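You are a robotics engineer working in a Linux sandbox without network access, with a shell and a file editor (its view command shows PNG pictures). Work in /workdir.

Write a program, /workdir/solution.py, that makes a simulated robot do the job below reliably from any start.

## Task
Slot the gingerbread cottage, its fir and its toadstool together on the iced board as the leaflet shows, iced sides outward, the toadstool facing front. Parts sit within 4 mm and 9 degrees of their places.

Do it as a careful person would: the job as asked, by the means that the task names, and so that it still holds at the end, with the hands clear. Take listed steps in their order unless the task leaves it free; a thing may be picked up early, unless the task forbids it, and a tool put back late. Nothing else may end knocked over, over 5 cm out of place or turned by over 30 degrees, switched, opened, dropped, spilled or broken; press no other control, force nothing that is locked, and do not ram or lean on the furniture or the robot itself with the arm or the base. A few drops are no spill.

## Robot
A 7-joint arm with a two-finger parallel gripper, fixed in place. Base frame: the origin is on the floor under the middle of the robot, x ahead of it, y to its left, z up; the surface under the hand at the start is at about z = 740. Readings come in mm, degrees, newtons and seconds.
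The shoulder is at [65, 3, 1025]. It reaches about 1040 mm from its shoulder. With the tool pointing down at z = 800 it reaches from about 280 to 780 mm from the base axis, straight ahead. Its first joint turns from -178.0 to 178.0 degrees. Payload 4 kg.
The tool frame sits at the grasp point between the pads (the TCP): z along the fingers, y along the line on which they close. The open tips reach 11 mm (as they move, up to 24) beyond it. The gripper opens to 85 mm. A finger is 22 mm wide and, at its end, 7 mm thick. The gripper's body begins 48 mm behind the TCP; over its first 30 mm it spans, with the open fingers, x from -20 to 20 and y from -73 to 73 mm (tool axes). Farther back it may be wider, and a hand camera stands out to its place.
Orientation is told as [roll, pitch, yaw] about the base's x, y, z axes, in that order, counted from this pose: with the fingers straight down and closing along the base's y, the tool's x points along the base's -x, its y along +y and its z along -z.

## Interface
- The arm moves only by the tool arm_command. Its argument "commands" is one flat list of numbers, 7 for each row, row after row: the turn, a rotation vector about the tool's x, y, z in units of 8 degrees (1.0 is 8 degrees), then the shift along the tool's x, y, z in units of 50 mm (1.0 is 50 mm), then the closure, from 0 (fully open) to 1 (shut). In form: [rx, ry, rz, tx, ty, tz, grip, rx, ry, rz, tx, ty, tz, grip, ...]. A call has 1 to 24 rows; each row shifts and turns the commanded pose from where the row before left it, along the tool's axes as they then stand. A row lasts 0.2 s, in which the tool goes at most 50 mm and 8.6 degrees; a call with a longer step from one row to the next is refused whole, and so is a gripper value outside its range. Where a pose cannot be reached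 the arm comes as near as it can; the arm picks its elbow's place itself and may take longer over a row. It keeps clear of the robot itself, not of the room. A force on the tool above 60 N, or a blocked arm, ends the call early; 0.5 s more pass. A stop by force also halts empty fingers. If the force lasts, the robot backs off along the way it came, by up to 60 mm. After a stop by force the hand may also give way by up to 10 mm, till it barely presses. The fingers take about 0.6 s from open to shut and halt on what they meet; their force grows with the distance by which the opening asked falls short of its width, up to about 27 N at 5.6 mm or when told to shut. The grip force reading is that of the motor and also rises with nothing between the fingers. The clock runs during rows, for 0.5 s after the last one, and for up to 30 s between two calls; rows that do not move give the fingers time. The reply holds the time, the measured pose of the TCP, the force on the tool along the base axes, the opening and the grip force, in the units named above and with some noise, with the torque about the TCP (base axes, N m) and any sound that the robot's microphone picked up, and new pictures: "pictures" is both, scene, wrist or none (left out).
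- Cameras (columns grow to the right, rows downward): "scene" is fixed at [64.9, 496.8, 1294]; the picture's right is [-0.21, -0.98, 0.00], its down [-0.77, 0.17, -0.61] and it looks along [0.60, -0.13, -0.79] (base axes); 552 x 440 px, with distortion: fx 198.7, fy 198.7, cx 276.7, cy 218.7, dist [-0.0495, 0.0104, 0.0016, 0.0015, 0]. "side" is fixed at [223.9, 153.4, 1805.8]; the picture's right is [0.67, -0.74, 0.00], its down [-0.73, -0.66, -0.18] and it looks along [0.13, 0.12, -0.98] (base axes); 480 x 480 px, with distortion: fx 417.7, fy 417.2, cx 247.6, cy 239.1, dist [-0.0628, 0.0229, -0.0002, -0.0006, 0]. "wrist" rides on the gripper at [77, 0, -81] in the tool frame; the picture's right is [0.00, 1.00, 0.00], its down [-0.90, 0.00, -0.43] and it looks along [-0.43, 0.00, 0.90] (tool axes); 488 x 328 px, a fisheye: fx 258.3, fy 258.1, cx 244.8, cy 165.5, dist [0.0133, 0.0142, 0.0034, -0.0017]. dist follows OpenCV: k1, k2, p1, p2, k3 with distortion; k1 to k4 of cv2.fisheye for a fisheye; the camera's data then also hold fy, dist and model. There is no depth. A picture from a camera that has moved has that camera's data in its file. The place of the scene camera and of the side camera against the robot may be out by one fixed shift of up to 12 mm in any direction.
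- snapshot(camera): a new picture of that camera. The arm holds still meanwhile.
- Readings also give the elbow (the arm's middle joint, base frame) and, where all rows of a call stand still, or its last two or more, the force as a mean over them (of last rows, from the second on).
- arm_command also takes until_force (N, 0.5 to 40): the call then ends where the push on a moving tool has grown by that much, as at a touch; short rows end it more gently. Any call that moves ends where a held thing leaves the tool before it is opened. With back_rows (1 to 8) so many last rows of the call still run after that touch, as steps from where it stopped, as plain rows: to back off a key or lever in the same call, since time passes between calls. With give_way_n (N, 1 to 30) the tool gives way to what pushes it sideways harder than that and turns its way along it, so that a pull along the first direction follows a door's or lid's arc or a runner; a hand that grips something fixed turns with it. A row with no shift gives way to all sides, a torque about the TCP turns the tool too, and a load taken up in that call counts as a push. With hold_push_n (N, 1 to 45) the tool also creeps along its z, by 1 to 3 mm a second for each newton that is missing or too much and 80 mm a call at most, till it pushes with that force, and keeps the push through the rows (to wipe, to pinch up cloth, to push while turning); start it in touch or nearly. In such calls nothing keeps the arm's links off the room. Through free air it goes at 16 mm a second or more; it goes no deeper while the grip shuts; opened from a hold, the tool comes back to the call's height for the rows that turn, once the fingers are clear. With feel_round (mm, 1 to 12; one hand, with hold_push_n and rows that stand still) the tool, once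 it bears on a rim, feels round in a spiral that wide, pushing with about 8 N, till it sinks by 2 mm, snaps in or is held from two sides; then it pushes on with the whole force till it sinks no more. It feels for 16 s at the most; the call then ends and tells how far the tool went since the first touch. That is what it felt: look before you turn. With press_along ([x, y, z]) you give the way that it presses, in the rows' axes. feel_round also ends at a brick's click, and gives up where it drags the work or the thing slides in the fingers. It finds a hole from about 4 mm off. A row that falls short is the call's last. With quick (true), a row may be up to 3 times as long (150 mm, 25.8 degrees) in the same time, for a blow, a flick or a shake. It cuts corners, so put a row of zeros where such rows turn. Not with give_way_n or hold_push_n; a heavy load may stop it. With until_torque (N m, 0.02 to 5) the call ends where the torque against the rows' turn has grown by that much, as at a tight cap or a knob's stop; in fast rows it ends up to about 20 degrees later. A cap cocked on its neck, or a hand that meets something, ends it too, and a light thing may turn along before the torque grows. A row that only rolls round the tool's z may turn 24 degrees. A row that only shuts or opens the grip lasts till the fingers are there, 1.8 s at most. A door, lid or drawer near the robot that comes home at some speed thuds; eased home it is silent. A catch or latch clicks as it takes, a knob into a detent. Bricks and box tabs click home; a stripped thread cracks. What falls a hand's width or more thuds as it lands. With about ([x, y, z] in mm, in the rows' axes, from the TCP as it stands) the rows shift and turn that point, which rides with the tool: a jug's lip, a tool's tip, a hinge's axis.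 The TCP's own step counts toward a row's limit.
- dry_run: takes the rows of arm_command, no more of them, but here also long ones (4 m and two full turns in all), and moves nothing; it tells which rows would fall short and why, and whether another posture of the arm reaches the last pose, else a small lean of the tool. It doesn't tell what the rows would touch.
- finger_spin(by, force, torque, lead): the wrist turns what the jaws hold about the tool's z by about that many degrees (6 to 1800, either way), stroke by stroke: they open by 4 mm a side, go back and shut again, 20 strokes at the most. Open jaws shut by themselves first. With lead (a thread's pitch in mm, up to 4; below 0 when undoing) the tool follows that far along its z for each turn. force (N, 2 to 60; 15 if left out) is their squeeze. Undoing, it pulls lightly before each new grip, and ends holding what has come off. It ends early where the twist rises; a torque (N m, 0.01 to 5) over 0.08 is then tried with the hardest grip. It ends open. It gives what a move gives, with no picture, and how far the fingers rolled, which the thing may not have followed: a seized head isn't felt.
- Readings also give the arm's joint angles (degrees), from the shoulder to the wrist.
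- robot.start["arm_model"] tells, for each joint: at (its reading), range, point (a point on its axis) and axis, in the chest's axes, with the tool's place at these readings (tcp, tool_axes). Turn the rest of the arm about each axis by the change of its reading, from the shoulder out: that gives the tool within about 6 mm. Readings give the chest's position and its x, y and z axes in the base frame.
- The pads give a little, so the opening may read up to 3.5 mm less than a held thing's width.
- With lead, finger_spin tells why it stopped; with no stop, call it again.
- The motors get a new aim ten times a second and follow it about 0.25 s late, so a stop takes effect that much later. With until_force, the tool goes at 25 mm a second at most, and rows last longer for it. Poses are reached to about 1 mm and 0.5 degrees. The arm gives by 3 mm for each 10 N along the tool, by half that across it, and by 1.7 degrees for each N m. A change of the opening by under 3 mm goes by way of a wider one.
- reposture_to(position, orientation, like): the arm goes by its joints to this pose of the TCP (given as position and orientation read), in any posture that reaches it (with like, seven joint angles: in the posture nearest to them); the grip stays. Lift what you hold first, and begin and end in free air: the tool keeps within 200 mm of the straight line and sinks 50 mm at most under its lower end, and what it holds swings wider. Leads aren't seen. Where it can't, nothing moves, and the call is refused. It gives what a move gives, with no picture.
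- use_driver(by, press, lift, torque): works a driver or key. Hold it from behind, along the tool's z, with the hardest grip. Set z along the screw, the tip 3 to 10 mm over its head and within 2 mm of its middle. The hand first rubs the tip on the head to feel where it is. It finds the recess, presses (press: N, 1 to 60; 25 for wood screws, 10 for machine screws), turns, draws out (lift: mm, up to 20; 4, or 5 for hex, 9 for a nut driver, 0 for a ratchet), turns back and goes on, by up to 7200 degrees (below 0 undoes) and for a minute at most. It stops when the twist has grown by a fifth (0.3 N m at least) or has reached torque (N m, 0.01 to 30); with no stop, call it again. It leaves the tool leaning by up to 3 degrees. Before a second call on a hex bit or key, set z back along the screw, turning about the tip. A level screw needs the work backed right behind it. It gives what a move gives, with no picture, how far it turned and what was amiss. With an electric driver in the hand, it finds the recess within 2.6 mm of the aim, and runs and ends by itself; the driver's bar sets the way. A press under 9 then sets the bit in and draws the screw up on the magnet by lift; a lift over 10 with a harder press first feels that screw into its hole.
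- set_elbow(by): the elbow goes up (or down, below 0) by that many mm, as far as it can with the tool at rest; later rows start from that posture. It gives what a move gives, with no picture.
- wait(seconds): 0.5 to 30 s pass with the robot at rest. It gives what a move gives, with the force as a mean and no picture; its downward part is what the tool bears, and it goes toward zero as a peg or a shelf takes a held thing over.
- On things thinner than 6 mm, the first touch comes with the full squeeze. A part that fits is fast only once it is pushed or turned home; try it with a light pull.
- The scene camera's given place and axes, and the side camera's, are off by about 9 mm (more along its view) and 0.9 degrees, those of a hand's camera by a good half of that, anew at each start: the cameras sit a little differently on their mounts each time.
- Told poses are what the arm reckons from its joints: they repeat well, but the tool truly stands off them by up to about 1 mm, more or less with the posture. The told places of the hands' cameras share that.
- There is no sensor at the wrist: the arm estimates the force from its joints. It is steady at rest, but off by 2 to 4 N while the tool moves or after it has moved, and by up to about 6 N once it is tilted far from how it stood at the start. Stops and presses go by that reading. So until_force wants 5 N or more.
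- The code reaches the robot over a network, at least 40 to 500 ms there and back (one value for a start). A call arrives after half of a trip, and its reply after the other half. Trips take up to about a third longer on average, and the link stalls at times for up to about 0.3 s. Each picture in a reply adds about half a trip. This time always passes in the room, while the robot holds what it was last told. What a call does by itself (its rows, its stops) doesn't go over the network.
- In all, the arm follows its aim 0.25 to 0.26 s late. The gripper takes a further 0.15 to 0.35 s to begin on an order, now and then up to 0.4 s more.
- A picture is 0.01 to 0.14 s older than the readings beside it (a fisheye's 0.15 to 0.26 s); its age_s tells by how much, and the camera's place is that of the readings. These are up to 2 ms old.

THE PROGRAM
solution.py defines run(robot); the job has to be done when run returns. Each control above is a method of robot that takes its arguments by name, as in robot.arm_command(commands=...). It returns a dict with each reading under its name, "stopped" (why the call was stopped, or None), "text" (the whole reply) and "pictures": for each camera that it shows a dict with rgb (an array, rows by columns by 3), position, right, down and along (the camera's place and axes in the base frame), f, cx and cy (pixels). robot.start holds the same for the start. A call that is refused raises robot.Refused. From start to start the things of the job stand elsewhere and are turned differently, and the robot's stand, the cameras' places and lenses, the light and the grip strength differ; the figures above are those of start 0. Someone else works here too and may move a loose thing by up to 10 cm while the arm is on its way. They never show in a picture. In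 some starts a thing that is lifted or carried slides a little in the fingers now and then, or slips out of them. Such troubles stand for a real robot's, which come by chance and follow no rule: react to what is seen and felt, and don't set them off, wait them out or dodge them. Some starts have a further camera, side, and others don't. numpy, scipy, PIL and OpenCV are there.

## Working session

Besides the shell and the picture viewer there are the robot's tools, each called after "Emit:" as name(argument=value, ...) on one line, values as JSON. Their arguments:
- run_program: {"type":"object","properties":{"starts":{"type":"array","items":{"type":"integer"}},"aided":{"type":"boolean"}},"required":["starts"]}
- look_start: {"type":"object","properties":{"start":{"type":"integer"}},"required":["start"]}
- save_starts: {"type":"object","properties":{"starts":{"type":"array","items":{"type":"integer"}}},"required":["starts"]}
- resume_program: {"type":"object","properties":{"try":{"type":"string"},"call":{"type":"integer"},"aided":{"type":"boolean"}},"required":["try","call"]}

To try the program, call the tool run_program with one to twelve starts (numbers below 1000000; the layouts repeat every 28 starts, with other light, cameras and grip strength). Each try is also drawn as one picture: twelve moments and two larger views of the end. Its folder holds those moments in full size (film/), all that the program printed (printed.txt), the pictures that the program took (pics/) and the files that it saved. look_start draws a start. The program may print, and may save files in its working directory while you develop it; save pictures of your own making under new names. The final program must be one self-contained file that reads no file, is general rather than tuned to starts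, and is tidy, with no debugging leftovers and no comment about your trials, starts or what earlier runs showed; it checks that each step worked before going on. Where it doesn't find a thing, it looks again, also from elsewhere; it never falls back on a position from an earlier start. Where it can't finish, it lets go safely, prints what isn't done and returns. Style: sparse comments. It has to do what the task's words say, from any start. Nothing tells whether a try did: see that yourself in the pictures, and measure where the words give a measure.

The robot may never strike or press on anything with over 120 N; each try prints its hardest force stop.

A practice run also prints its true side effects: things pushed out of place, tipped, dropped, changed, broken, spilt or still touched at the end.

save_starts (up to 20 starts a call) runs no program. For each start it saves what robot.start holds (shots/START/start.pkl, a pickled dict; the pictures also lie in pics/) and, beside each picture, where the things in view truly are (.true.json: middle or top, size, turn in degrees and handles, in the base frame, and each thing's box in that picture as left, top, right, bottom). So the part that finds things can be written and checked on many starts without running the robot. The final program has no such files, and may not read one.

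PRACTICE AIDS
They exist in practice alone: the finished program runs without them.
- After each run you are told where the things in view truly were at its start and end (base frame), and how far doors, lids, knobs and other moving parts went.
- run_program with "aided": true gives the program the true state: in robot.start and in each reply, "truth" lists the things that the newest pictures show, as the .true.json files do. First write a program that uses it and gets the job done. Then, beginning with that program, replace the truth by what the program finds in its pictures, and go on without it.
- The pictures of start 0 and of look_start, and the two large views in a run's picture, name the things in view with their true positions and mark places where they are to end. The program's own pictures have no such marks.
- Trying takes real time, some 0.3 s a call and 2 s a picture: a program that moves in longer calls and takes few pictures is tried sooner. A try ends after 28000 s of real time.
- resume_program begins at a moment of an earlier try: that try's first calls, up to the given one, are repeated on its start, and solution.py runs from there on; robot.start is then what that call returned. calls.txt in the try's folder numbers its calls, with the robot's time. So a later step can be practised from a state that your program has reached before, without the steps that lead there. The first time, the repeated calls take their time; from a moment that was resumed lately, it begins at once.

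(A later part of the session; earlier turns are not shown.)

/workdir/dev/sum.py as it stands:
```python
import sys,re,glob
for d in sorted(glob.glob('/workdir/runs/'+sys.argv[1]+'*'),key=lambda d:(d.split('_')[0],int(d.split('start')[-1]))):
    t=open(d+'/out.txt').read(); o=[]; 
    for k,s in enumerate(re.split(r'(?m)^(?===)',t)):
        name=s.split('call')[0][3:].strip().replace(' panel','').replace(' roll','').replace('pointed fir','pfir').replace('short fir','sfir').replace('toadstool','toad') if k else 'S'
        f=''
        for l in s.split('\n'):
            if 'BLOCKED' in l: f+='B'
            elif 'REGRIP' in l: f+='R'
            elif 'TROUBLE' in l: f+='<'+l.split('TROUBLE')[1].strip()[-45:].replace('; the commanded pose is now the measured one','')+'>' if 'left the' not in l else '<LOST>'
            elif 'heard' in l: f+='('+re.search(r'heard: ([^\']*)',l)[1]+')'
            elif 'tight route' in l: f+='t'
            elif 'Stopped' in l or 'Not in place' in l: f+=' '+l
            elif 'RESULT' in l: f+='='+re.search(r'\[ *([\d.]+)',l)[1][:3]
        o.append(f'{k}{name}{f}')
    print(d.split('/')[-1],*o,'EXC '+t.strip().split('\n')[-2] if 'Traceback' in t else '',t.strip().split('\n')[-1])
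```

Emit:
run_program(starts=[114,115,116,117,118,119,120,121,122,123,124,125])

```text
start 114: the program ran to its end; ended at 777 s after 404 calls; force stops 0; side effects: none; picture: runs/032_start114/film.png
truly, at the start (base frame, mm): iced cottage board middle [298.0, 551.0, 748.0], turned 123.0 degrees; gingerbread wall middle [45.0, 675.0, 785.0], turned -49.0 degrees; gingerbread gable middle [121.0, 740.0, 799.0], turned -49.0 degrees; gingerbread roof panel middle [363.0, 284.0, 751.0], turned 46.0 degrees; gingerbread wall middle [83.0, 708.0, 785.0], turned -49.0 degrees; gingerbread gable middle [159.0, 773.0, 799.0], turned -49.0 degrees; gingerbread roof panel middle [455.0, 356.0, 751.0], turned 65.0 degrees; wafer roll middle [468.0, 107.0, 746.0], turned 0.0 degrees; toadstool biscuit middle [541.0, 241.0, 779.0], turned -55.0 degrees; short fir biscuit middle [581.0, 270.0, 787.0], turned -55.0 degrees; pointed fir biscuit middle [622.0, 299.0, 795.0], turned -55.0 degrees; long biscuit rack middle [102.0, 724.0, 750.0], turned -49.0 degrees; cottage leaflet middle [478.0, 704.0, 873.0], turned -45.0 degrees
truly, at the end (base frame, mm): iced cottage board middle [298.0, 551.0, 748.0], turned 123.0 degrees; gingerbread wall middle [300.0, 547.0, 781.0], turned -147.0 degrees; gingerbread gable middle [356.0, 535.0, 805.0], turned 123.0 degrees; gingerbread roof panel middle [342.0, 481.0, 838.0], turned 123.0 degrees; gingerbread wall middle [344.0, 480.0, 781.0], turned 33.0 degrees; gingerbread gable middle [288.0, 491.0, 805.0], turned -57.0 degrees; gingerbread roof panel middle [301.0, 545.0, 838.0], turned 123.0 degrees; wafer roll middle [321.0, 513.0, 863.0], turned 33.0 degrees; toadstool biscuit middle [294.0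, 650.0, 775.0], turned 123.0 degrees; short fir biscuit middle [222.0, 604.0, 783.0], turned -57.0 degrees; pointed fir biscuit middle [222.0, 603.0, 801.0], turned -148.0 degrees; cottage leaflet middle [478.0, 704.0, 873.0], turned -45.0 degrees; long biscuit rack middle [102.0, 724.0, 750.0], turned -49.0 degrees

start 115: the program ran to its end; ended at 758 s after 440 calls; force stops 0; side effects: none; picture: runs/032_start115/film.png
truly, at the start (base frame, mm): iced cottage board middle [384.0, 381.0, 748.0], turned 120.0 degrees; gingerbread wall middle [130.0, 458.0, 785.0], turned -26.0 degrees; gingerbread gable middle [174.0, 548.0, 799.0], turned -26.0 degrees; gingerbread roof panel middle [504.0, 166.0, 751.0], turned -22.0 degrees; gingerbread wall middle [152.0, 503.0, 785.0], turned -26.0 degrees; gingerbread gable middle [196.0, 593.0, 799.0], turned -26.0 degrees; gingerbread roof panel middle [625.0, 292.0, 751.0], turned -23.0 degrees; wafer roll middle [452.0, 290.0, 762.0], turned -133.0 degrees; toadstool biscuit middle [709.0, 190.0, 779.0], turned -39.0 degrees; short fir biscuit middle [740.0, 229.0, 787.0], turned -39.0 degrees; pointed fir biscuit middle [772.0, 268.0, 795.0], turned -39.0 degrees; short biscuit rack middle [725.0, 209.0, 750.0], turned -39.0 degrees; upper fountain column middle [754.0, -101.0, 779.0], turned -45.0 degrees
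truly, at the end (base frame, mm): iced cottage board middle [384.0, 381.0, 748.0], turned 120.0 degrees; gingerbread wall middle [426.0, 307.0, 781.0], turned 30.0 degrees; gingerbread gable middle [371.0, 322.0, 805.0], turned -61.0 degrees; gingerbread roof panel middle [387.0, 375.0, 838.0], turned 120.0 degrees; gingerbread wall middle [386.0, 377.0, 781.0], turned -150.0 degrees; gingerbread gable middle [440.0, 362.0, 805.0], turned 120.0 degrees; gingerbread roof panel middle [425.0, 310.0, 838.0], turned -60.0 degrees; wafer roll middle [406.0, 342.0, 863.0], turned -150.0 degrees; toadstool biscuit middle [384.0, 480.0, 775.0], turned 120.0 degrees; short fir biscuit middle [311.0, 437.0, 783.0], turned 120.0 degrees; pointed fir biscuit middle [310.0, 437.0, 801.0], turned 30.0 degrees; cottage leaflet middle [534.0, 617.0, 873.0], turned -50.0 degrees; long biscuit rack middle [163.0, 526.0, 750.0], turned -26.0 degrees

start 116: the program ran to its end; ended at 724 s after 459 calls; force stops 0; side effects: none; picture: runs/032_start116/film.png
truly, at the start (base frame, mm): iced cottage board middle [436.0, 479.0, 748.0], turned -33.0 degrees; gingerbread wall middle [227.0, 589.0, 785.0], turned -34.0 degrees; gingerbread gable middle [283.0, 672.0, 799.0], turned -34.0 degrees; gingerbread roof panel middle [342.0, 323.0, 751.0], turned -137.0 degrees; gingerbread wall middle [255.0, 630.0, 785.0], turned -34.0 degrees; gingerbread gable middle [310.0, 713.0, 799.0], turned -34.0 degrees; gingerbread roof panel middle [607.0, 295.0, 751.0], turned -90.0 degrees; wafer roll middle [439.0, 220.0, 746.0], turned 7.0 degrees; toadstool biscuit middle [703.0, 127.0, 779.0], turned -14.0 degrees; short fir biscuit middle [715.0, 176.0, 787.0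], turned -14.0 degrees; pointed fir biscuit middle [728.0, 224.0, 795.0], turned -14.0 degrees; long biscuit rack middle [269.0, 651.0, 750.0], turned -34.0 degrees
truly, at the end (base frame, mm): iced cottage board middle [436.0, 479.0, 748.0], turned -33.0 degrees; gingerbread wall middle [365.0, 525.0, 781.0], turned -124.0 degrees; gingerbread gable middle [420.0, 537.0, 805.0], turned 147.0 degrees; gingerbread roof panel middle [430.0, 483.0, 838.0], turned 147.0 degrees; gingerbread wall middle [432.0, 481.0, 781.0], turned 57.0 degrees; gingerbread gable middle [376.0, 470.0, 805.0], turned -33.0 degrees; gingerbread roof panel middle [366.0, 525.0, 838.0], turned -33.0 degrees; wafer roll middle [398.0, 504.0, 863.0], turned 57.0 degrees; toadstool biscuit middle [480.0, 390.0, 775.0], turned -33.0 degrees; short fir biscuit middle [526.0, 462.0, 783.0], turned 147.0 degrees; pointed fir biscuit middle [526.0, 463.0, 801.0], turned 57.0 degrees; cottage leaflet middle [619.0, 620.0, 873.0], turned -43.0 degrees; long biscuit rack middle [269.0, 651.0, 750.0], turned -34.0 degrees

start 117: the program ran to its end; ended at 640 s after 405 calls; force stops 0; side effects: none; picture: runs/032_start117/film.png
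truly, at the start (base frame, mm): iced cottage board middle [254.0, 455.0, 748.0], turned 40.0 degrees; gingerbread wall middle [96.0, 554.0, 785.0], turned -13.0 degrees; gingerbread gable middle [118.0, 651.0, 799.0], turned -13.0 degrees; gingerbread roof panel middle [311.0, 264.0, 751.0], turned -24.0 degrees; gingerbread wall middle [107.0, 602.0, 785.0], turned -13.0 degrees; gingerbread gable middle [129.0, 700.0, 799.0], turned -13.0 degrees; gingerbread roof panel middle [454.0, 342.0, 751.0], turned 37.0 degrees; wafer roll middle [535.0, 76.0, 746.0], turned -120.0 degrees; toadstool biscuit middle [525.0, 164.0, 779.0], turned -45.0 degrees; short fir biscuit middle [560.0, 199.0, 787.0], turned -45.0 degrees; pointed fir biscuit middle [595.0, 235.0, 795.0], turned -45.0 degrees; cottage leaflet middle [461.0, 606.0, 873.0], turned -44.0 degrees; long biscuit rack middle [112.0, 627.0, 750.0], turned -13.0 degrees
truly, at the end (base frame, mm): iced cottage board middle [254.0, 455.0, 748.0], turned 40.0 degrees; gingerbread wall middle [189.0, 400.0, 781.0], turned -50.0 degrees; gingerbread gable middle [194.0, 456.0, 805.0], turned -140.0 degrees; gingerbread roof panel middle [191.0, 401.0, 838.0], turned -139.0 degrees; gingerbread wall middle [251.0, 452.0, 781.0], turned 130.0 degrees; gingerbread gable middle [246.0, 395.0, 805.0], turned 40.0 degrees; gingerbread roof panel middle [248.0, 451.0, 838.0], turned 41.0 degrees; wafer roll middle [220.0, 426.0, 863.0], turned -49.0 degrees; toadstool biscuit middle [352.0, 473.0, 775.0], turned 40.0 degrees; short fir biscuit middle [296.0, 536.0, 783.0], turned 40.0 degrees; pointed fir biscuit middle [296.0, 536.0, 801.0], turned 130.0 degrees; long biscuit rack middle [112.0, 627.0, 750.0],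 turned -13.0 degrees; cottage leaflet middle [461.0, 606.0, 873.0], turned -44.0 degrees

start 118: the program ran to its end; ended at 673 s after 424 calls; force stops 0; side effects: none; picture: runs/032_start118/film.png
truly, at the start (base frame, mm): iced cottage board middle [503.0, 140.0, 748.0], turned 86.0 degrees; gingerbread wall middle [374.0, 484.0, 785.0], turned -89.0 degrees; gingerbread gable middle [474.0, 486.0, 799.0], turned -89.0 degrees; gingerbread roof panel middle [329.0, 36.0, 751.0], turned 15.0 degrees; gingerbread wall middle [424.0, 485.0, 785.0], turned -89.0 degrees; gingerbread gable middle [524.0, 487.0, 799.0], turned -89.0 degrees; gingerbread roof panel middle [622.0, -171.0, 751.0], turned 18.0 degrees; wafer roll middle [477.0, -85.0, 746.0], turned -167.0 degrees; toadstool biscuit middle [423.0, -169.0, 779.0], turned -101.0 degrees; short fir biscuit middle [473.0, -178.0, 787.0], turned -101.0 degrees; pointed fir biscuit middle [522.0, -187.0, 795.0], turned -101.0 degrees; long biscuit rack middle [449.0, 485.0, 750.0], turned -89.0 degrees
truly, at the end (base frame, mm): iced cottage board middle [503.0, 140.0, 748.0], turned 86.0 degrees; gingerbread wall middle [503.0, 135.0, 781.0], turned 176.0 degrees; gingerbread gable middle [539.0, 92.0, 805.0], turned 86.0 degrees; gingerbread roof panel middle [497.0, 57.0, 838.0], turned 86.0 degrees; gingerbread wall middle [497.0, 55.0, 781.0], turned -4.0 degrees; gingerbread gable middle [460.0, 98.0, 805.0], turned -94.0 degrees; gingerbread roof panel middle [502.0, 133.0, 838.0], turned 86.0 degrees; wafer roll middle [499.0, 95.0, 863.0], turned 176.0 degrees; toadstool biscuit middle [559.0, 222.0, 775.0], turned 86.0 degrees; short fir biscuit middle [473.0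, 227.0, 783.0], turned 86.0 degrees; pointed fir biscuit middle [473.0, 227.0, 801.0], turned 176.0 degrees; cottage leaflet middle [736.0, 210.0, 873.0], turned -90.0 degrees; long biscuit rack middle [449.0, 485.0, 750.0], turned -89.0 degrees

start 119: the program ran to its end; ended at 784 s after 483 calls; force stops 0; side effects: none; picture: runs/032_start119/film.png
truly, at the start (base frame, mm): iced cottage board middle [592.0, 163.0, 748.0], turned 95.0 degrees; gingerbread wall middle [510.0, 428.0, 785.0], turned -74.0 degrees; gingerbread gable middle [606.0, 455.0, 799.0], turned -74.0 degrees; gingerbread roof panel middle [429.0, 142.0, 751.0], turned -4.0 degrees; gingerbread wall middle [558.0, 441.0, 785.0], turned -74.0 degrees; gingerbread gable middle [655.0, 468.0, 799.0], turned -74.0 degrees; gingerbread roof panel middle [602.0, -80.0, 751.0], turned -71.0 degrees; wafer roll middle [612.0, -220.0, 746.0], turned -81.0 degrees; toadstool biscuit middle [479.0, -212.0, 779.0], turned -78.0 degrees; short fir biscuit middle [528.0, -202.0, 787.0], turned -78.0 degrees; pointed fir biscuit middle [577.0, -191.0, 795.0], turned -78.0 degrees; short biscuit rack middle [503.0, -207.0, 750.0], turned -78.0 degrees; upper fountain column middle [462.0, -455.0, 779.0], turned -90.0 degrees
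truly, at the end (base frame, mm): iced cottage board middle [592.0, 163.0, 748.0], turned 95.0 degrees; gingerbread wall middle [592.0, 158.0, 781.0], turned -176.0 degrees; gingerbread gable middle [556.0, 114.0, 805.0], turned -86.0 degrees; gingerbread roof panel middle [599.0, 80.0, 838.0], turned -86.0 degrees; gingerbread wall middle [598.0, 78.0, 781.0], turned 4.0 degrees; gingerbread gable middle [635.0, 120.0, 805.0], turned 94.0 degrees; gingerbread roof panel middle [593.0, 155.0, 838.0], turned 94.0 degrees; wafer roll middle [596.0, 117.0, 863.0], turned 4.0 degrees; toadstool biscuit middle [635.0, 251.0, 775.0], turned 95.0 degrees; short fir biscuit middle [551.0, 245.0, 783.0], turned 95.0 degrees; pointed fir biscuit middle [550.0, 245.0, 801.0], turned 5.0 degrees; cottage leaflet middle [817.0, 165.0, 873.0], turned -85.0 degrees; long biscuit rack middle [582.0, 448.0, 750.0], turned -74.0 degrees

start 120: the program ran to its end; ended at 732 s after 405 calls; force stops 0; side effects: none; picture: runs/032_start120/film.png
truly, at the start (base frame, mm): iced cottage board middle [261.0, 377.0, 748.0], turned -44.0 degrees; gingerbread wall middle [33.0, 463.0, 785.0], turned -36.0 degrees; gingerbread gable middle [91.0, 544.0, 799.0], turned -36.0 degrees; gingerbread roof panel middle [364.0, 187.0, 751.0], turned -41.0 degrees; gingerbread wall middle [62.0, 504.0, 785.0], turned -36.0 degrees; gingerbread gable middle [120.0, 585.0, 799.0], turned -36.0 degrees; gingerbread roof panel middle [591.0, 346.0, 751.0], turned 129.0 degrees; wafer roll middle [528.0, 39.0, 746.0], turned 174.0 degrees; toadstool biscuit middle [592.0, 162.0, 779.0], turned -56.0 degrees; short fir biscuit middle [633.0, 190.0, 787.0], turned -56.0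 degrees; pointed fir biscuit middle [675.0, 218.0, 795.0], turned -56.0 degrees; cottage leaflet middle [444.0, 635.0, 873.0], turned -46.0 degrees; long biscuit rack middle [77.0, 524.0, 750.0], turned -36.0 degrees
truly, at the end (base frame, mm): iced cottage board middle [261.0, 377.0, 748.0], turned -44.0 degrees; gingerbread wall middle [199.0, 435.0, 781.0], turned -134.0 degrees; gingerbread gable middle [201.0, 379.0, 805.0], turned -44.0 degrees; gingerbread roof panel middle [256.0, 382.0, 838.0], turned -44.0 degrees; gingerbread wall middle [257.0, 380.0, 781.0], turned 46.0 degrees; gingerbread gable middle [256.0, 436.0, 805.0], turned 136.0 degrees; gingerbread roof panel middle [201.0, 434.0, 838.0], turned -44.0 degrees; wafer roll middle [228.0, 407.0, 863.0], turned -134.0 degrees; toadstool biscuit middle [287.0, 282.0, 775.0], turned -44.0 degrees; short fir biscuit middle [346.0, 343.0, 783.0], turned 136.0 degrees; pointed fir biscuit middle [347.0, 343.0, 801.0], turned -134.0 degrees; long biscuit rack middle [77.0, 524.0, 750.0], turned -36.0 degrees; cottage leaflet middle [444.0, 635.0, 873.0], turned -46.0 degrees

start 121: the program ran to its end; ended at 754 s after 471 calls; force stops 0; side effects: none; picture: runs/032_start121/film.png
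truly, at the start (base frame, mm): iced cottage board middle [242.0, 418.0, 748.0], turned -61.0 degrees; gingerbread wall middle [56.0, 604.0, 785.0], turned -45.0 degrees; gingerbread gable middle [127.0, 675.0, 799.0], turned -45.0 degrees; gingerbread roof panel middle [391.0, 215.0, 751.0], turned -77.0 degrees; gingerbread wall middle [92.0, 640.0, 785.0], turned -45.0 degrees; gingerbread gable middle [162.0, 710.0, 799.0], turned -45.0 degrees; gingerbread roof panel middle [542.0, 381.0, 751.0], turned -62.0 degrees; wafer roll middle [445.0, 67.0, 746.0], turned -179.0 degrees; toadstool biscuit middle [561.0, 149.0, 779.0], turned -59.0 degrees; short fir biscuit middle [604.0, 174.0, 787.0], turned -59.0 degrees; pointed fir biscuit middle [647.0, 200.0, 795.0], turned -59.0 degrees; short biscuit rack middle [583.0, 162.0, 750.0], turned -59.0 degrees; upper fountain column middle [648.0, -66.0, 779.0], turned -45.0 degrees; lower fountain column middle [698.0, -136.0, 787.0], turned -45.0 degrees
truly, at the end (base frame, mm): iced cottage board middle [242.0, 418.0, 748.0], turned -61.0 degrees; gingerbread wall middle [201.0, 492.0, 781.0], turned -151.0 degrees; gingerbread gable middle [185.0, 438.0, 805.0], turned -61.0 degrees; gingerbread roof panel middle [238.0, 423.0, 838.0], turned 119.0 degrees; gingerbread wall middle [240.0, 422.0, 781.0], turned 29.0 degrees; gingerbread gable middle [255.0, 476.0, 805.0], turned 119.0 degrees; gingerbread roof panel middle [200.0, 489.0, 838.0], turned -61.0 degrees; wafer roll middle [220.0, 456.0, 863.0], turned -151.0 degrees; toadstool biscuit middle [240.0, 319.0, 775.0], turned -60.0 degrees; short fir biscuit middle [314.0, 361.0, 783.0], turned 120.0 degrees; pointed fir biscuit middle [315.0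, 361.0, 801.0], turned -151.0 degrees; long biscuit rack middle [109.0, 657.0, 750.0], turned -45.0 degrees; cottage leaflet middle [408.0, 668.0, 873.0], turned -48.0 degrees

start 122: the program ran to its end; ended at 721 s after 429 calls; force stops 0; side effects: none; picture: runs/032_start122/film.png
truly, at the start (base frame, mm): iced cottage board middle [247.0, 530.0, 748.0], turned -146.0 degrees; gingerbread wall middle [100.0, 667.0, 785.0], turned -45.0 degrees; gingerbread gable middle [170.0, 738.0, 799.0], turned -45.0 degrees; gingerbread roof panel middle [343.0, 342.0, 751.0], turned 8.0 degrees; gingerbread wall middle [135.0, 703.0, 785.0], turned -45.0 degrees; gingerbread gable middle [206.0, 774.0, 799.0], turned -45.0 degrees; gingerbread roof panel middle [472.0, 437.0, 751.0], turned 129.0 degrees; wafer roll middle [441.0, 129.0, 746.0], turned -50.0 degrees; toadstool biscuit middle [572.0, 304.0, 779.0], turned -76.0 degrees; short fir biscuit middle [621.0, 316.0, 787.0], turned -76.0 degrees; pointed fir biscuit middle [669.0, 329.0, 795.0], turned -76.0 degrees; short biscuit rack middle [596.0, 310.0, 750.0], turned -76.0 degrees
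truly, at the end (base frame, mm): iced cottage board middle [247.0, 530.0, 748.0], turned -146.0 degrees; gingerbread wall middle [317.0, 578.0, 781.0], turned 125.0 degrees; gingerbread gable middle [307.0, 522.0, 805.0], turned 35.0 degrees; gingerbread roof panel middle [252.0, 534.0, 838.0], turned 35.0 degrees; gingerbread wall middle [251.0, 532.0, 781.0], turned -55.0 degrees; gingerbread gable middle [261.0, 588.0, 805.0], turned -146.0 degrees; gingerbread roof panel middle [315.0, 577.0, 838.0], turned 35.0 degrees; wafer roll middle [284.0, 555.0, 863.0], turned 125.0 degrees; toadstool biscuit middle [149.0, 523.0, 775.0], turned -146.0 degrees; short fir biscuit middle [197.0, 452.0, 783.0], turned -145.0 degrees; pointed fir biscuit middle [197.0, 452.0, 801.0], turned -56.0 degrees; long biscuit rack middle [153.0, 721.0, 750.0], turned -45.0 degrees; cottage leaflet middle [465.0, 714.0, 873.0], turned -46.0 degrees

start 123: the program ran to its end; ended at 725 s after 436 calls; force stops 0; side effects: none; picture: runs/032_start123/film.png
truly, at the start (base frame, mm): iced cottage board middle [350.0, 461.0, 748.0], turned -167.0 degrees; gingerbread wall middle [99.0, 549.0, 785.0], turned -37.0 degrees; gingerbread gable middle [160.0, 628.0, 799.0], turned -37.0 degrees; gingerbread roof panel middle [464.0, 263.0, 751.0], turned 110.0 degrees; gingerbread wall middle [130.0, 588.0, 785.0], turned -37.0 degrees; gingerbread gable middle [190.0, 668.0, 799.0], turned -37.0 degrees; gingerbread roof panel middle [562.0, 387.0, 751.0], turned -39.0 degrees; wafer roll middle [343.0, 296.0, 746.0], turned -149.0 degrees; toadstool biscuit middle [619.0, 177.0, 779.0], turned -49.0 degrees; short fir biscuit middle [657.0, 210.0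, 787.0], turned -49.0 degrees; pointed fir biscuit middle [695.0, 242.0, 795.0], turned -49.0 degrees; short biscuit rack middle [638.0, 193.0, 750.0], turned -49.0 degrees
truly, at the end (base frame, mm): iced cottage board middle [350.0, 461.0, 748.0], turned -167.0 degrees; gingerbread wall middle [354.0, 462.0, 781.0], turned -77.0 degrees; gingerbread gable middle [384.0, 510.0, 805.0], turned -168.0 degrees; gingerbread roof panel middle [356.0, 462.0, 838.0], turned -167.0 degrees; gingerbread wall middle [432.0, 480.0, 781.0], turned 103.0 degrees; gingerbread gable middle [402.0, 432.0, 805.0], turned 13.0 degrees; gingerbread roof panel middle [430.0, 480.0, 838.0], turned -167.0 degrees; wafer roll middle [393.0, 470.0, 863.0], turned -77.0 degrees; toadstool biscuit middle [256.0, 490.0, 775.0], turned -167.0 degrees; short fir biscuit middle [275.0, 408.0, 783.0], turned 13.0 degrees; pointed fir biscuit middle [275.0, 408.0, 801.0], turned 103.0 degrees; long biscuit rack middle [145.0, 608.0, 750.0], turned -37.0 degrees; cottage leaflet middle [601.0, 621.0, 873.0], turned -44.0 degrees

start 124: the program ran to its end; ended at 840 s after 415 calls; force stops 0; side effects: none; picture: runs/032_start124/film.png
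truly, at the start (base frame, mm): iced cottage board middle [409.0, 425.0, 748.0], turned 60.0 degrees; gingerbread wall middle [213.0, 600.0, 785.0], turned -15.0 degrees; gingerbread gable middle [239.0, 696.0, 799.0], turned -15.0 degrees; gingerbread roof panel middle [521.0, 249.0, 751.0], turned -41.0 degrees; gingerbread wall middle [226.0, 648.0, 785.0], turned -15.0 degrees; gingerbread gable middle [252.0, 745.0, 799.0], turned -15.0 degrees; gingerbread roof panel middle [609.0, 361.0, 751.0], turned -45.0 degrees; wafer roll middle [784.0, 276.0, 746.0], turned 172.0 degrees; toadstool biscuit middle [669.0, 140.0, 779.0], turned -35.0 degrees; short fir biscuit middle [698.0, 181.0, 787.0], turned -35.0 degrees; pointed fir biscuit middle [726.0, 222.0, 795.0], turned -35.0 degrees; long biscuit rack middle [232.0, 672.0, 750.0], turned -15.0 degrees
truly, at the end (base frame, mm): iced cottage board middle [409.0, 425.0, 748.0], turned 60.0 degrees; gingerbread wall middle [367.0, 351.0, 781.0], turned -30.0 degrees; gingerbread gable middle [421.0, 366.0, 805.0], turned 60.0 degrees; gingerbread roof panel middle [405.0, 419.0, 838.0], turned 60.0 degrees; gingerbread wall middle [407.0, 421.0, 781.0], turned 150.0 degrees; gingerbread gable middle [352.0, 406.0, 805.0], turned -120.0 degrees; gingerbread roof panel middle [368.0, 353.0, 838.0], turned 60.0 degrees; wafer roll middle [386.0, 386.0, 863.0], turned 150.0 degrees; toadstool biscuit middle [496.0, 474.0, 775.0], turned 60.0 degrees; short fir biscuit middle [422.0, 516.0, 783.0], turned 60.0 degrees; pointed fir biscuit middle [422.0, 516.0, 801.0], turned -30.0 degrees; cottage leaflet middle [601.0, 624.0, 873.0], turned -46.0 degrees; long biscuit rack middle [232.0, 672.0, 750.0],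 turned -15.0 degrees

start 125: the program ran to its end; ended at 716 s after 397 calls; force stops 0; side effects: none; picture: runs/032_start125/film.png
truly, at the start (base frame, mm): iced cottage board middle [324.0, 489.0, 748.0], turned -132.0 degrees; gingerbread wall middle [68.0, 550.0, 785.0], turned -46.0 degrees; gingerbread gable middle [140.0, 620.0, 799.0], turned -46.0 degrees; gingerbread roof panel middle [476.0, 229.0, 751.0], turned 45.0 degrees; gingerbread wall middle [104.0, 585.0, 785.0], turned -46.0 degrees; gingerbread gable middle [175.0, 655.0, 799.0], turned -46.0 degrees; gingerbread roof panel middle [581.0, 408.0, 751.0], turned -151.0 degrees; wafer roll middle [437.0, 372.0, 746.0], turned 3.0 degrees; toadstool biscuit middle [595.0, 116.0, 779.0], turned -47.0 degrees; short fir biscuit middle [632.0, 149.0, 787.0], turned -47.0 degrees; pointed fir biscuit middle [669.0, 183.0, 795.0], turned -47.0 degrees; long biscuit rack middle [122.0, 602.0, 750.0], turned -46.0 degrees
truly, at the end (base frame, mm): iced cottage board middle [324.0, 489.0, 748.0], turned -132.0 degrees; gingerbread wall middle [381.0, 552.0, 781.0], turned 138.0 degrees; gingerbread gable middle [325.0, 549.0, 805.0], turned -131.0 degrees; gingerbread roof panel middle [328.0, 495.0, 838.0], turned 48.0 degrees; gingerbread wall middle [328.0, 492.0, 781.0], turned -42.0 degrees; gingerbread gable middle [384.0, 496.0, 805.0], turned 48.0 degrees; gingerbread roof panel middle [380.0, 551.0, 838.0], turned -132.0 degrees; wafer roll middle [354.0, 523.0, 863.0], turned 138.0 degrees; toadstool biscuit middle [230.0, 458.0, 775.0], turned -131.0 degrees; short fir biscuit middle [293.0, 402.0, 783.0], turned 48.0 degrees; pointed fir biscuit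 middle [293.0, 402.0, 801.0], turned -41.0 degrees; long biscuit rack middle [122.0, 602.0, 750.0], turned -46.0 degrees; cottage leaflet middle [570.0, 674.0, 873.0], turned -44.0 degrees
```

```bash
cd /workdir; cp -r src /tmp/src_032; python dev/sum.py 032 | sed 's/ [0-9]*inspect.*//'
```

```text
032_start114 0S 1wall=0.5 2wall=0.4 3gable=0.2 4gable=0.8 5roof=1.0 6roof=0.4 7wafer=0.7 8sfir=0.6 9pfir=1.1 10toad=0.7
032_start115 0S 1aside 2wall=1.0 3wall=0.3 4gable=0.1 5gable=1.5 6roof=0.5 7roof=0.5 8wafer=0.3 9sfir=0.8 10pfir=0.5 11toadBR=0.6
032_start116 0S 1wall=0.4 2wall=0.2 3gable=1.2 4gable=1.3 5roof<the roof panel has moved> 6roof=0.5 7roof=0.6 8wafer=0.8 9sfirBR=0.6 10pfir=0.5 11toadBR=1.5
032_start117 0S 1wall=0.2 2wall=0.5 3gable=0.7 4gable=0.3 5roof=0.9 6roof=0.7 7wafer=0.5 8sfir=0.8 9pfir=0.8 10toad=0.8
032_start118 0S 1wall=0.2 2wall=0.5 3gable=0.1 4gable=1.0 5roof=0.6 6roof=0.4 7wafer=0.3 8sfir=0.3 9pfir=0.9 10toadBR=1.0
032_start119 0S 1wall=0.5 2wall=0.3 3gable=1.2 4gable=1.3 5roof=0.7 6roof=0.7 7wafer=0.2 8sfirBR=1.4 9pfir=0.6 10toadBRBR=0.9
032_start120 0S 1wall=0.2 2wall=0.6 3gable=0.5 4gable=0.8 5roof=0.4 6roof=0.4 7wafer=1.1 8sfir=0.1 9pfir=0.7 10toad=0.8
032_start121 0S 1wall=0.4 2wall=0.4 3gable=0.2 4gableBR=0.6 5roof=0.6 6roof=1.4 7wafer=0.8 8sfirBR=0.2 9pfir=1.0 10toad=0.7
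032_start122 0S 1wall=0.6 2wall=0.2 3gable=0.9 4gable=0.5 5roof=0.6 6roof=0.6 7wafer=0.3 8sfirBR=0.7 9pfir=1. 10toad=0.3
032_start123 0S 1wallBR=0.2 2wallBR=0.4 3gable=0.8 4gable=0.5 5roof=0.6 6roof=1.1 7wafer=0.4 8sfir=0.2 9pfir=0.7 10toad=0.5
032_start124 0S 1wall=0.4 2wall=0.5 3gable=0.8 4gable=0.3 5roof=1.0 6roof(thud)<LOST> 7roof=0.6 8wafer=0.6 9sfir=0.6 10pfir=0.6 11toad=0.6
032_start125 0S 1wall=0.2 2wall=0.4 3gable=0.5 4gable=0.2 5roof=0.6 6roof=0.7 7wafer=0.8 8sfir=0.7 9pfir=0.5 10toad=0.4
```

```bash
cd /workdir && ls && cat build.sh && wc -l src/p*.py && cat src/p1_geom.py src/p2*.py
```

```text
build.sh
dev
pics
runs
shots
solution.py
src
start0
survey.py
survey2.py
#!/bin/bash
cd /workdir; cat src/p*.py "$@" dev/wrap.py > solution.py; python -m pyflakes solution.py 2>/dev/null; python -c "import ast;ast.parse(open('/workdir/solution.py').read())"
   70 src/p1_geom.py
  151 src/p2_arm.py
  152 src/p3_shapes.py
  208 src/p4_view.py
  160 src/p5_find.py
  305 src/p6_scene.py
  356 src/p7_task.py
 1402 total
"""Slots the gingerbread cottage, its fir and its toadstool together on the iced board.

Lengths are in mm, angles in degrees, and poses are 4 x 4 matrices in the base frame.
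"""
import contextlib
import copy
import functools
import itertools

import cv2
import numpy as np
from numpy.linalg import inv, norm
from scipy import ndimage
from scipy.optimize import least_squares
from scipy.spatial.transform import Rotation


class Trouble(Exception):
    """A step did not work out."""


# ---------------------------------------------------------------- poses

def frame(x=0.0, y=0.0, z=0.0, roll=0.0, pitch=0.0, yaw=0.0):
    pose = np.eye(4)
    pose[:3, :3] = Rotation.from_euler("xyz", [roll, pitch, yaw], degrees=True).as_matrix()
    pose[:3, 3] = x, y, z
    return pose


def from_twist(twist):
    pose = np.eye(4)
    pose[:3, :3] = cv2.Rodrigues(np.radians(np.asarray(twist[3:6], float)))[0]
    pose[:3, 3] = twist[:3]
    return pose


def to_twist(pose):
    return np.r_[pose[:3, 3], Rotation.from_matrix(pose[:3, :3]).as_rotvec(degrees=True)]


def apply(pose, points):
    return np.asarray(points, float) @ pose[:3, :3].T + pose[:3, 3]


def raised(pose, by):
    return frame(z=by) @ pose


def unit(vectors):
    return vectors / (norm(vectors, axis=-1, keepdims=True) + 1e-12)


def heading(vector):
    return np.degrees(np.arctan2(vector[1], vector[0]))


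def angle(a, b):
    return np.degrees(np.arctan2(norm(np.cross(a, b)), np.dot(a, b)))


def wrap(degrees):
    return (degrees + 180) % 360 - 180


UP = np.array([0.0, 0.0, 1.0])
DOWN = frame(pitch=180)
UPRIGHT = frame(roll=90)


# ---------------------------------------------------------------- arm

class Arm:
    """Moves the tool to absolute poses and keeps track of the commanded pose."""

    def __init__(self, robot):
        self.robot = robot
        self.state = robot.start
        self.aim, self.evidence = self.pose, np.zeros((6, 6))
        self.opening, self.heard_crash = 85.0, False
        self.random = np.random.default_rng(0)
        model = robot.start["arm_model"]
        points = np.array(model["point"])
        self.shoulder = np.array(robot.start["chest position"]) + [*points[0, :2], points[1, 2]]
        self.upper = norm(points[3] - points[1])
        self.fore = norm(points[5] - points[3])
        self.hand = norm(model["tcp"] - points[5])
        self.reach = self.upper + self.fore - 5

    @property
    def pose(self):
        return frame(*self.state["position"], *self.state["orientation"]) @ DOWN

    @property
    def width(self):
        return self.state["gripper_width"]

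    def wrist(self, pose):
        return pose[:3, 3] - self.hand * pose[:3, 2] - self.shoulder

    def posture(self, pose):
        """Shoulder-to-wrist span, wrist bend and hand twist with the elbow up."""
        wrist = self.wrist(pose)
        span = norm(wrist)
        cosine = (self.fore ** 2 + span ** 2 - self.upper ** 2) / (2 * self.fore * span)
        rise = np.arcsin(wrist[2] / span) - np.arccos(np.clip(cosine, -1, 1))
        forearm = pose[:3, :3].T @ np.r_[np.cos(rise) * unit(wrist[:2]), np.sin(rise)]
        return span, angle(forearm, UP), heading(forearm)

    def strain(self, pose):
        """Near 0 for an easy pose, over 100 for one beyond the joints."""
        span, bend, twist = self.posture(pose)
        twist = max(abs(twist), abs(self.polar(pose)[3]))
        beyond = np.maximum([span - self.reach, 256 - span, bend - 112, twist - 165], 0)
        near = np.maximum([(span - 700) / 30, (300 - span) / 30, (20 - bend) / 8, (twist - 110) / 30], 0)
        return 100 * beyond.any() + 5 * beyond.sum() + near @ near

    def polar(self, pose):
        offset = pose[:3, 3] - self.shoulder
        tilt = unit(np.cross(-UP, pose[:3, 2])) * angle(-UP, pose[:3, 2])
        level = from_twist(np.r_[0, 0, 0, -tilt]) @ pose
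        bearing = heading(offset)
        tilt = frame(yaw=-bearing)[:3, :3] @ tilt
        return np.r_[bearing, norm(offset[:2]), pose[2, 3], wrap(heading(level[:3, 0]) - bearing), tilt[:2]]

    def from_polar(self, bearing, radius, z, twist, tilt_x=0.0, tilt_y=0.0):
        return (frame(*self.shoulder[:2], yaw=bearing) @ from_twist([radius, 0, z, tilt_x, tilt_y, 0])
                @ frame(yaw=twist + 180) @ DOWN)

    def within_reach(self, pose):
        wrist = self.wrist(pose)
        radius = norm(wrist[:2])
        least, most = np.sqrt(np.maximum(np.array([256, self.reach]) ** 2 - wrist[2] ** 2, 150 ** 2))
        outward = unit(wrist[:2])
        pose = frame(*outward * (np.clip(radius, least, most) - radius)) @ pose
        for _ in range(30):
            if self.posture(pose)[1] < 113:
                break
            pose = frame(*outward * -3) @ pose
        return pose

    def move(self, *poses, step=45.0, turn=8.0, **options):
        """Goes through the poses in straight lines; False if the arm fell short."""
        rows, last = [], self.aim
        for pose in poses:
            start, twist = last, to_twist(inv(last) @ pose)
            count = int(max(1, np.ceil(norm(twist[:3]) / step), np.ceil(norm(twist[3:]) / turn)))
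            for i in range(1, count + 1):
                following = start @ from_twist(twist * i / count)
                change = to_twist(inv(last) @ following)
                rows.append(([*change[3:] / 8, *change[:3] / 50, 1 - self.opening / 85], following))
                last = following
        for first in range(0, len(rows), 24):
            batch = rows[first:first + 24]
            self.state = self.robot.arm_command(commands=[float(v) for row, _ in batch for v in row], **options)
            self.aim = batch[-1][1]
            self.heard_crash |= "heard: crash" in self.state["text"]
            miss = to_twist(inv(self.aim) @ self.pose)
            if self.state["stopped"]:
                self.track(0)
                raise Trouble(self.state["stopped"])
            if "now the measured" in self.state["text"] or norm(miss[:3]) > 6 or norm(miss[3:]) > 3:
                self.track(0)
                return False
        self.track(0.95)
        return True

    def track(self, memory):
        """The commanded pose is not told, so it is estimated from where the moves end."""
        miss = np.r_[self.pose[:3, 3] - self.aim[:3, 3], to_twist(self.pose @ inv(self.aim))[3:]]
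        rates = np.eye(6)
        rates[:3, 3:] = np.cross(np.radians(np.eye(3)), self.aim[:3, 3]).T
        pull = rates.T * [1, 1, 1, 3, 3, 3]
        self.evidence = memory * self.evidence + pull @ rates
        self.aim = from_twist(np.linalg.solve(self.evidence, pull @ miss)) @ self.aim if memory else self.pose

    def route(self, goal, height):
        """Up to the height, round the base with the hand's twist unwound, and down."""
        def column(pose):
            rise = max(0.0, height - pose[2, 3])
            return [self.within_reach(raised(pose, z)) for z in np.linspace(0, rise, int(np.ceil(rise / 40)) + 1)]

        up, down = column(self.aim), column(goal)[::-1]
        a, b = self.polar(up[-1]), self.polar(down[0])
        change = b - a
        length = norm([np.radians(change[0]) * max(a[1], b[1]), change[1], change[2]])
        count = int(np.ceil(max(1, length / 42, norm([change[0] + change[3], change[4], change[5]]) / 7.5)))
        across = [self.within_reach(self.from_polar(*(a + change * i / count))) for i in range(1, count)]
        return up[1:] + across + down[:-1] + [goal]

    def settle(self, goal, points, tolerance):
        """Comes at the goal anew until the points, given in the tool frame, land where they should."""
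        for attempt in range(30):
            miss = apply(inv(goal) @ self.pose, points) - points
            if norm(miss * [0.5, 1, 0.25], axis=1).max() < tolerance * 1.07 ** attempt:
                break
            sway = self.random.choice([-1, 1], 6) * self.random.uniform(0.6, 1.4, 6)
            aside = self.within_reach(raised(goal, 7) @ from_twist(sway))
            self.move(aside, aside, goal, goal, goal)
        print('      settle', attempt, miss[abs(miss).argmax(0),[0,1,2]])  # DEV

    def set_opening(self, opening):
        self.opening = float(opening)
        return self.move(self.aim, self.aim)

    def straighten(self, height):
        """Goes up and away from the robot's body, and on to a pose in free air with the elbow straight up."""
        bearing, radius, z, *turn = self.polar(self.aim)
        height = max(height, z)
        self.move(raised(self.aim, height - z), self.from_polar(bearing, max(radius, 500), height, *turn))
        for bearing, radius in itertools.product((60, 30, 0), (500, 560)):
            pose = self.from_polar(bearing, radius, height, 90)
            orientation = Rotation.from_matrix((pose @ inv(DOWN))[:3, :3]).as_euler("xyz", degrees=True)
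            with contextlib.suppress(self.robot.Refused):
                self.state = self.robot.reposture_to(position=pose[:3, 3].tolist(), orientation=orientation.tolist(),
                                                     like=[bearing, 20, 0, 90, 0, 70, 90])
                self.track(0)
                if not self.state["stopped"]:
                    return
```

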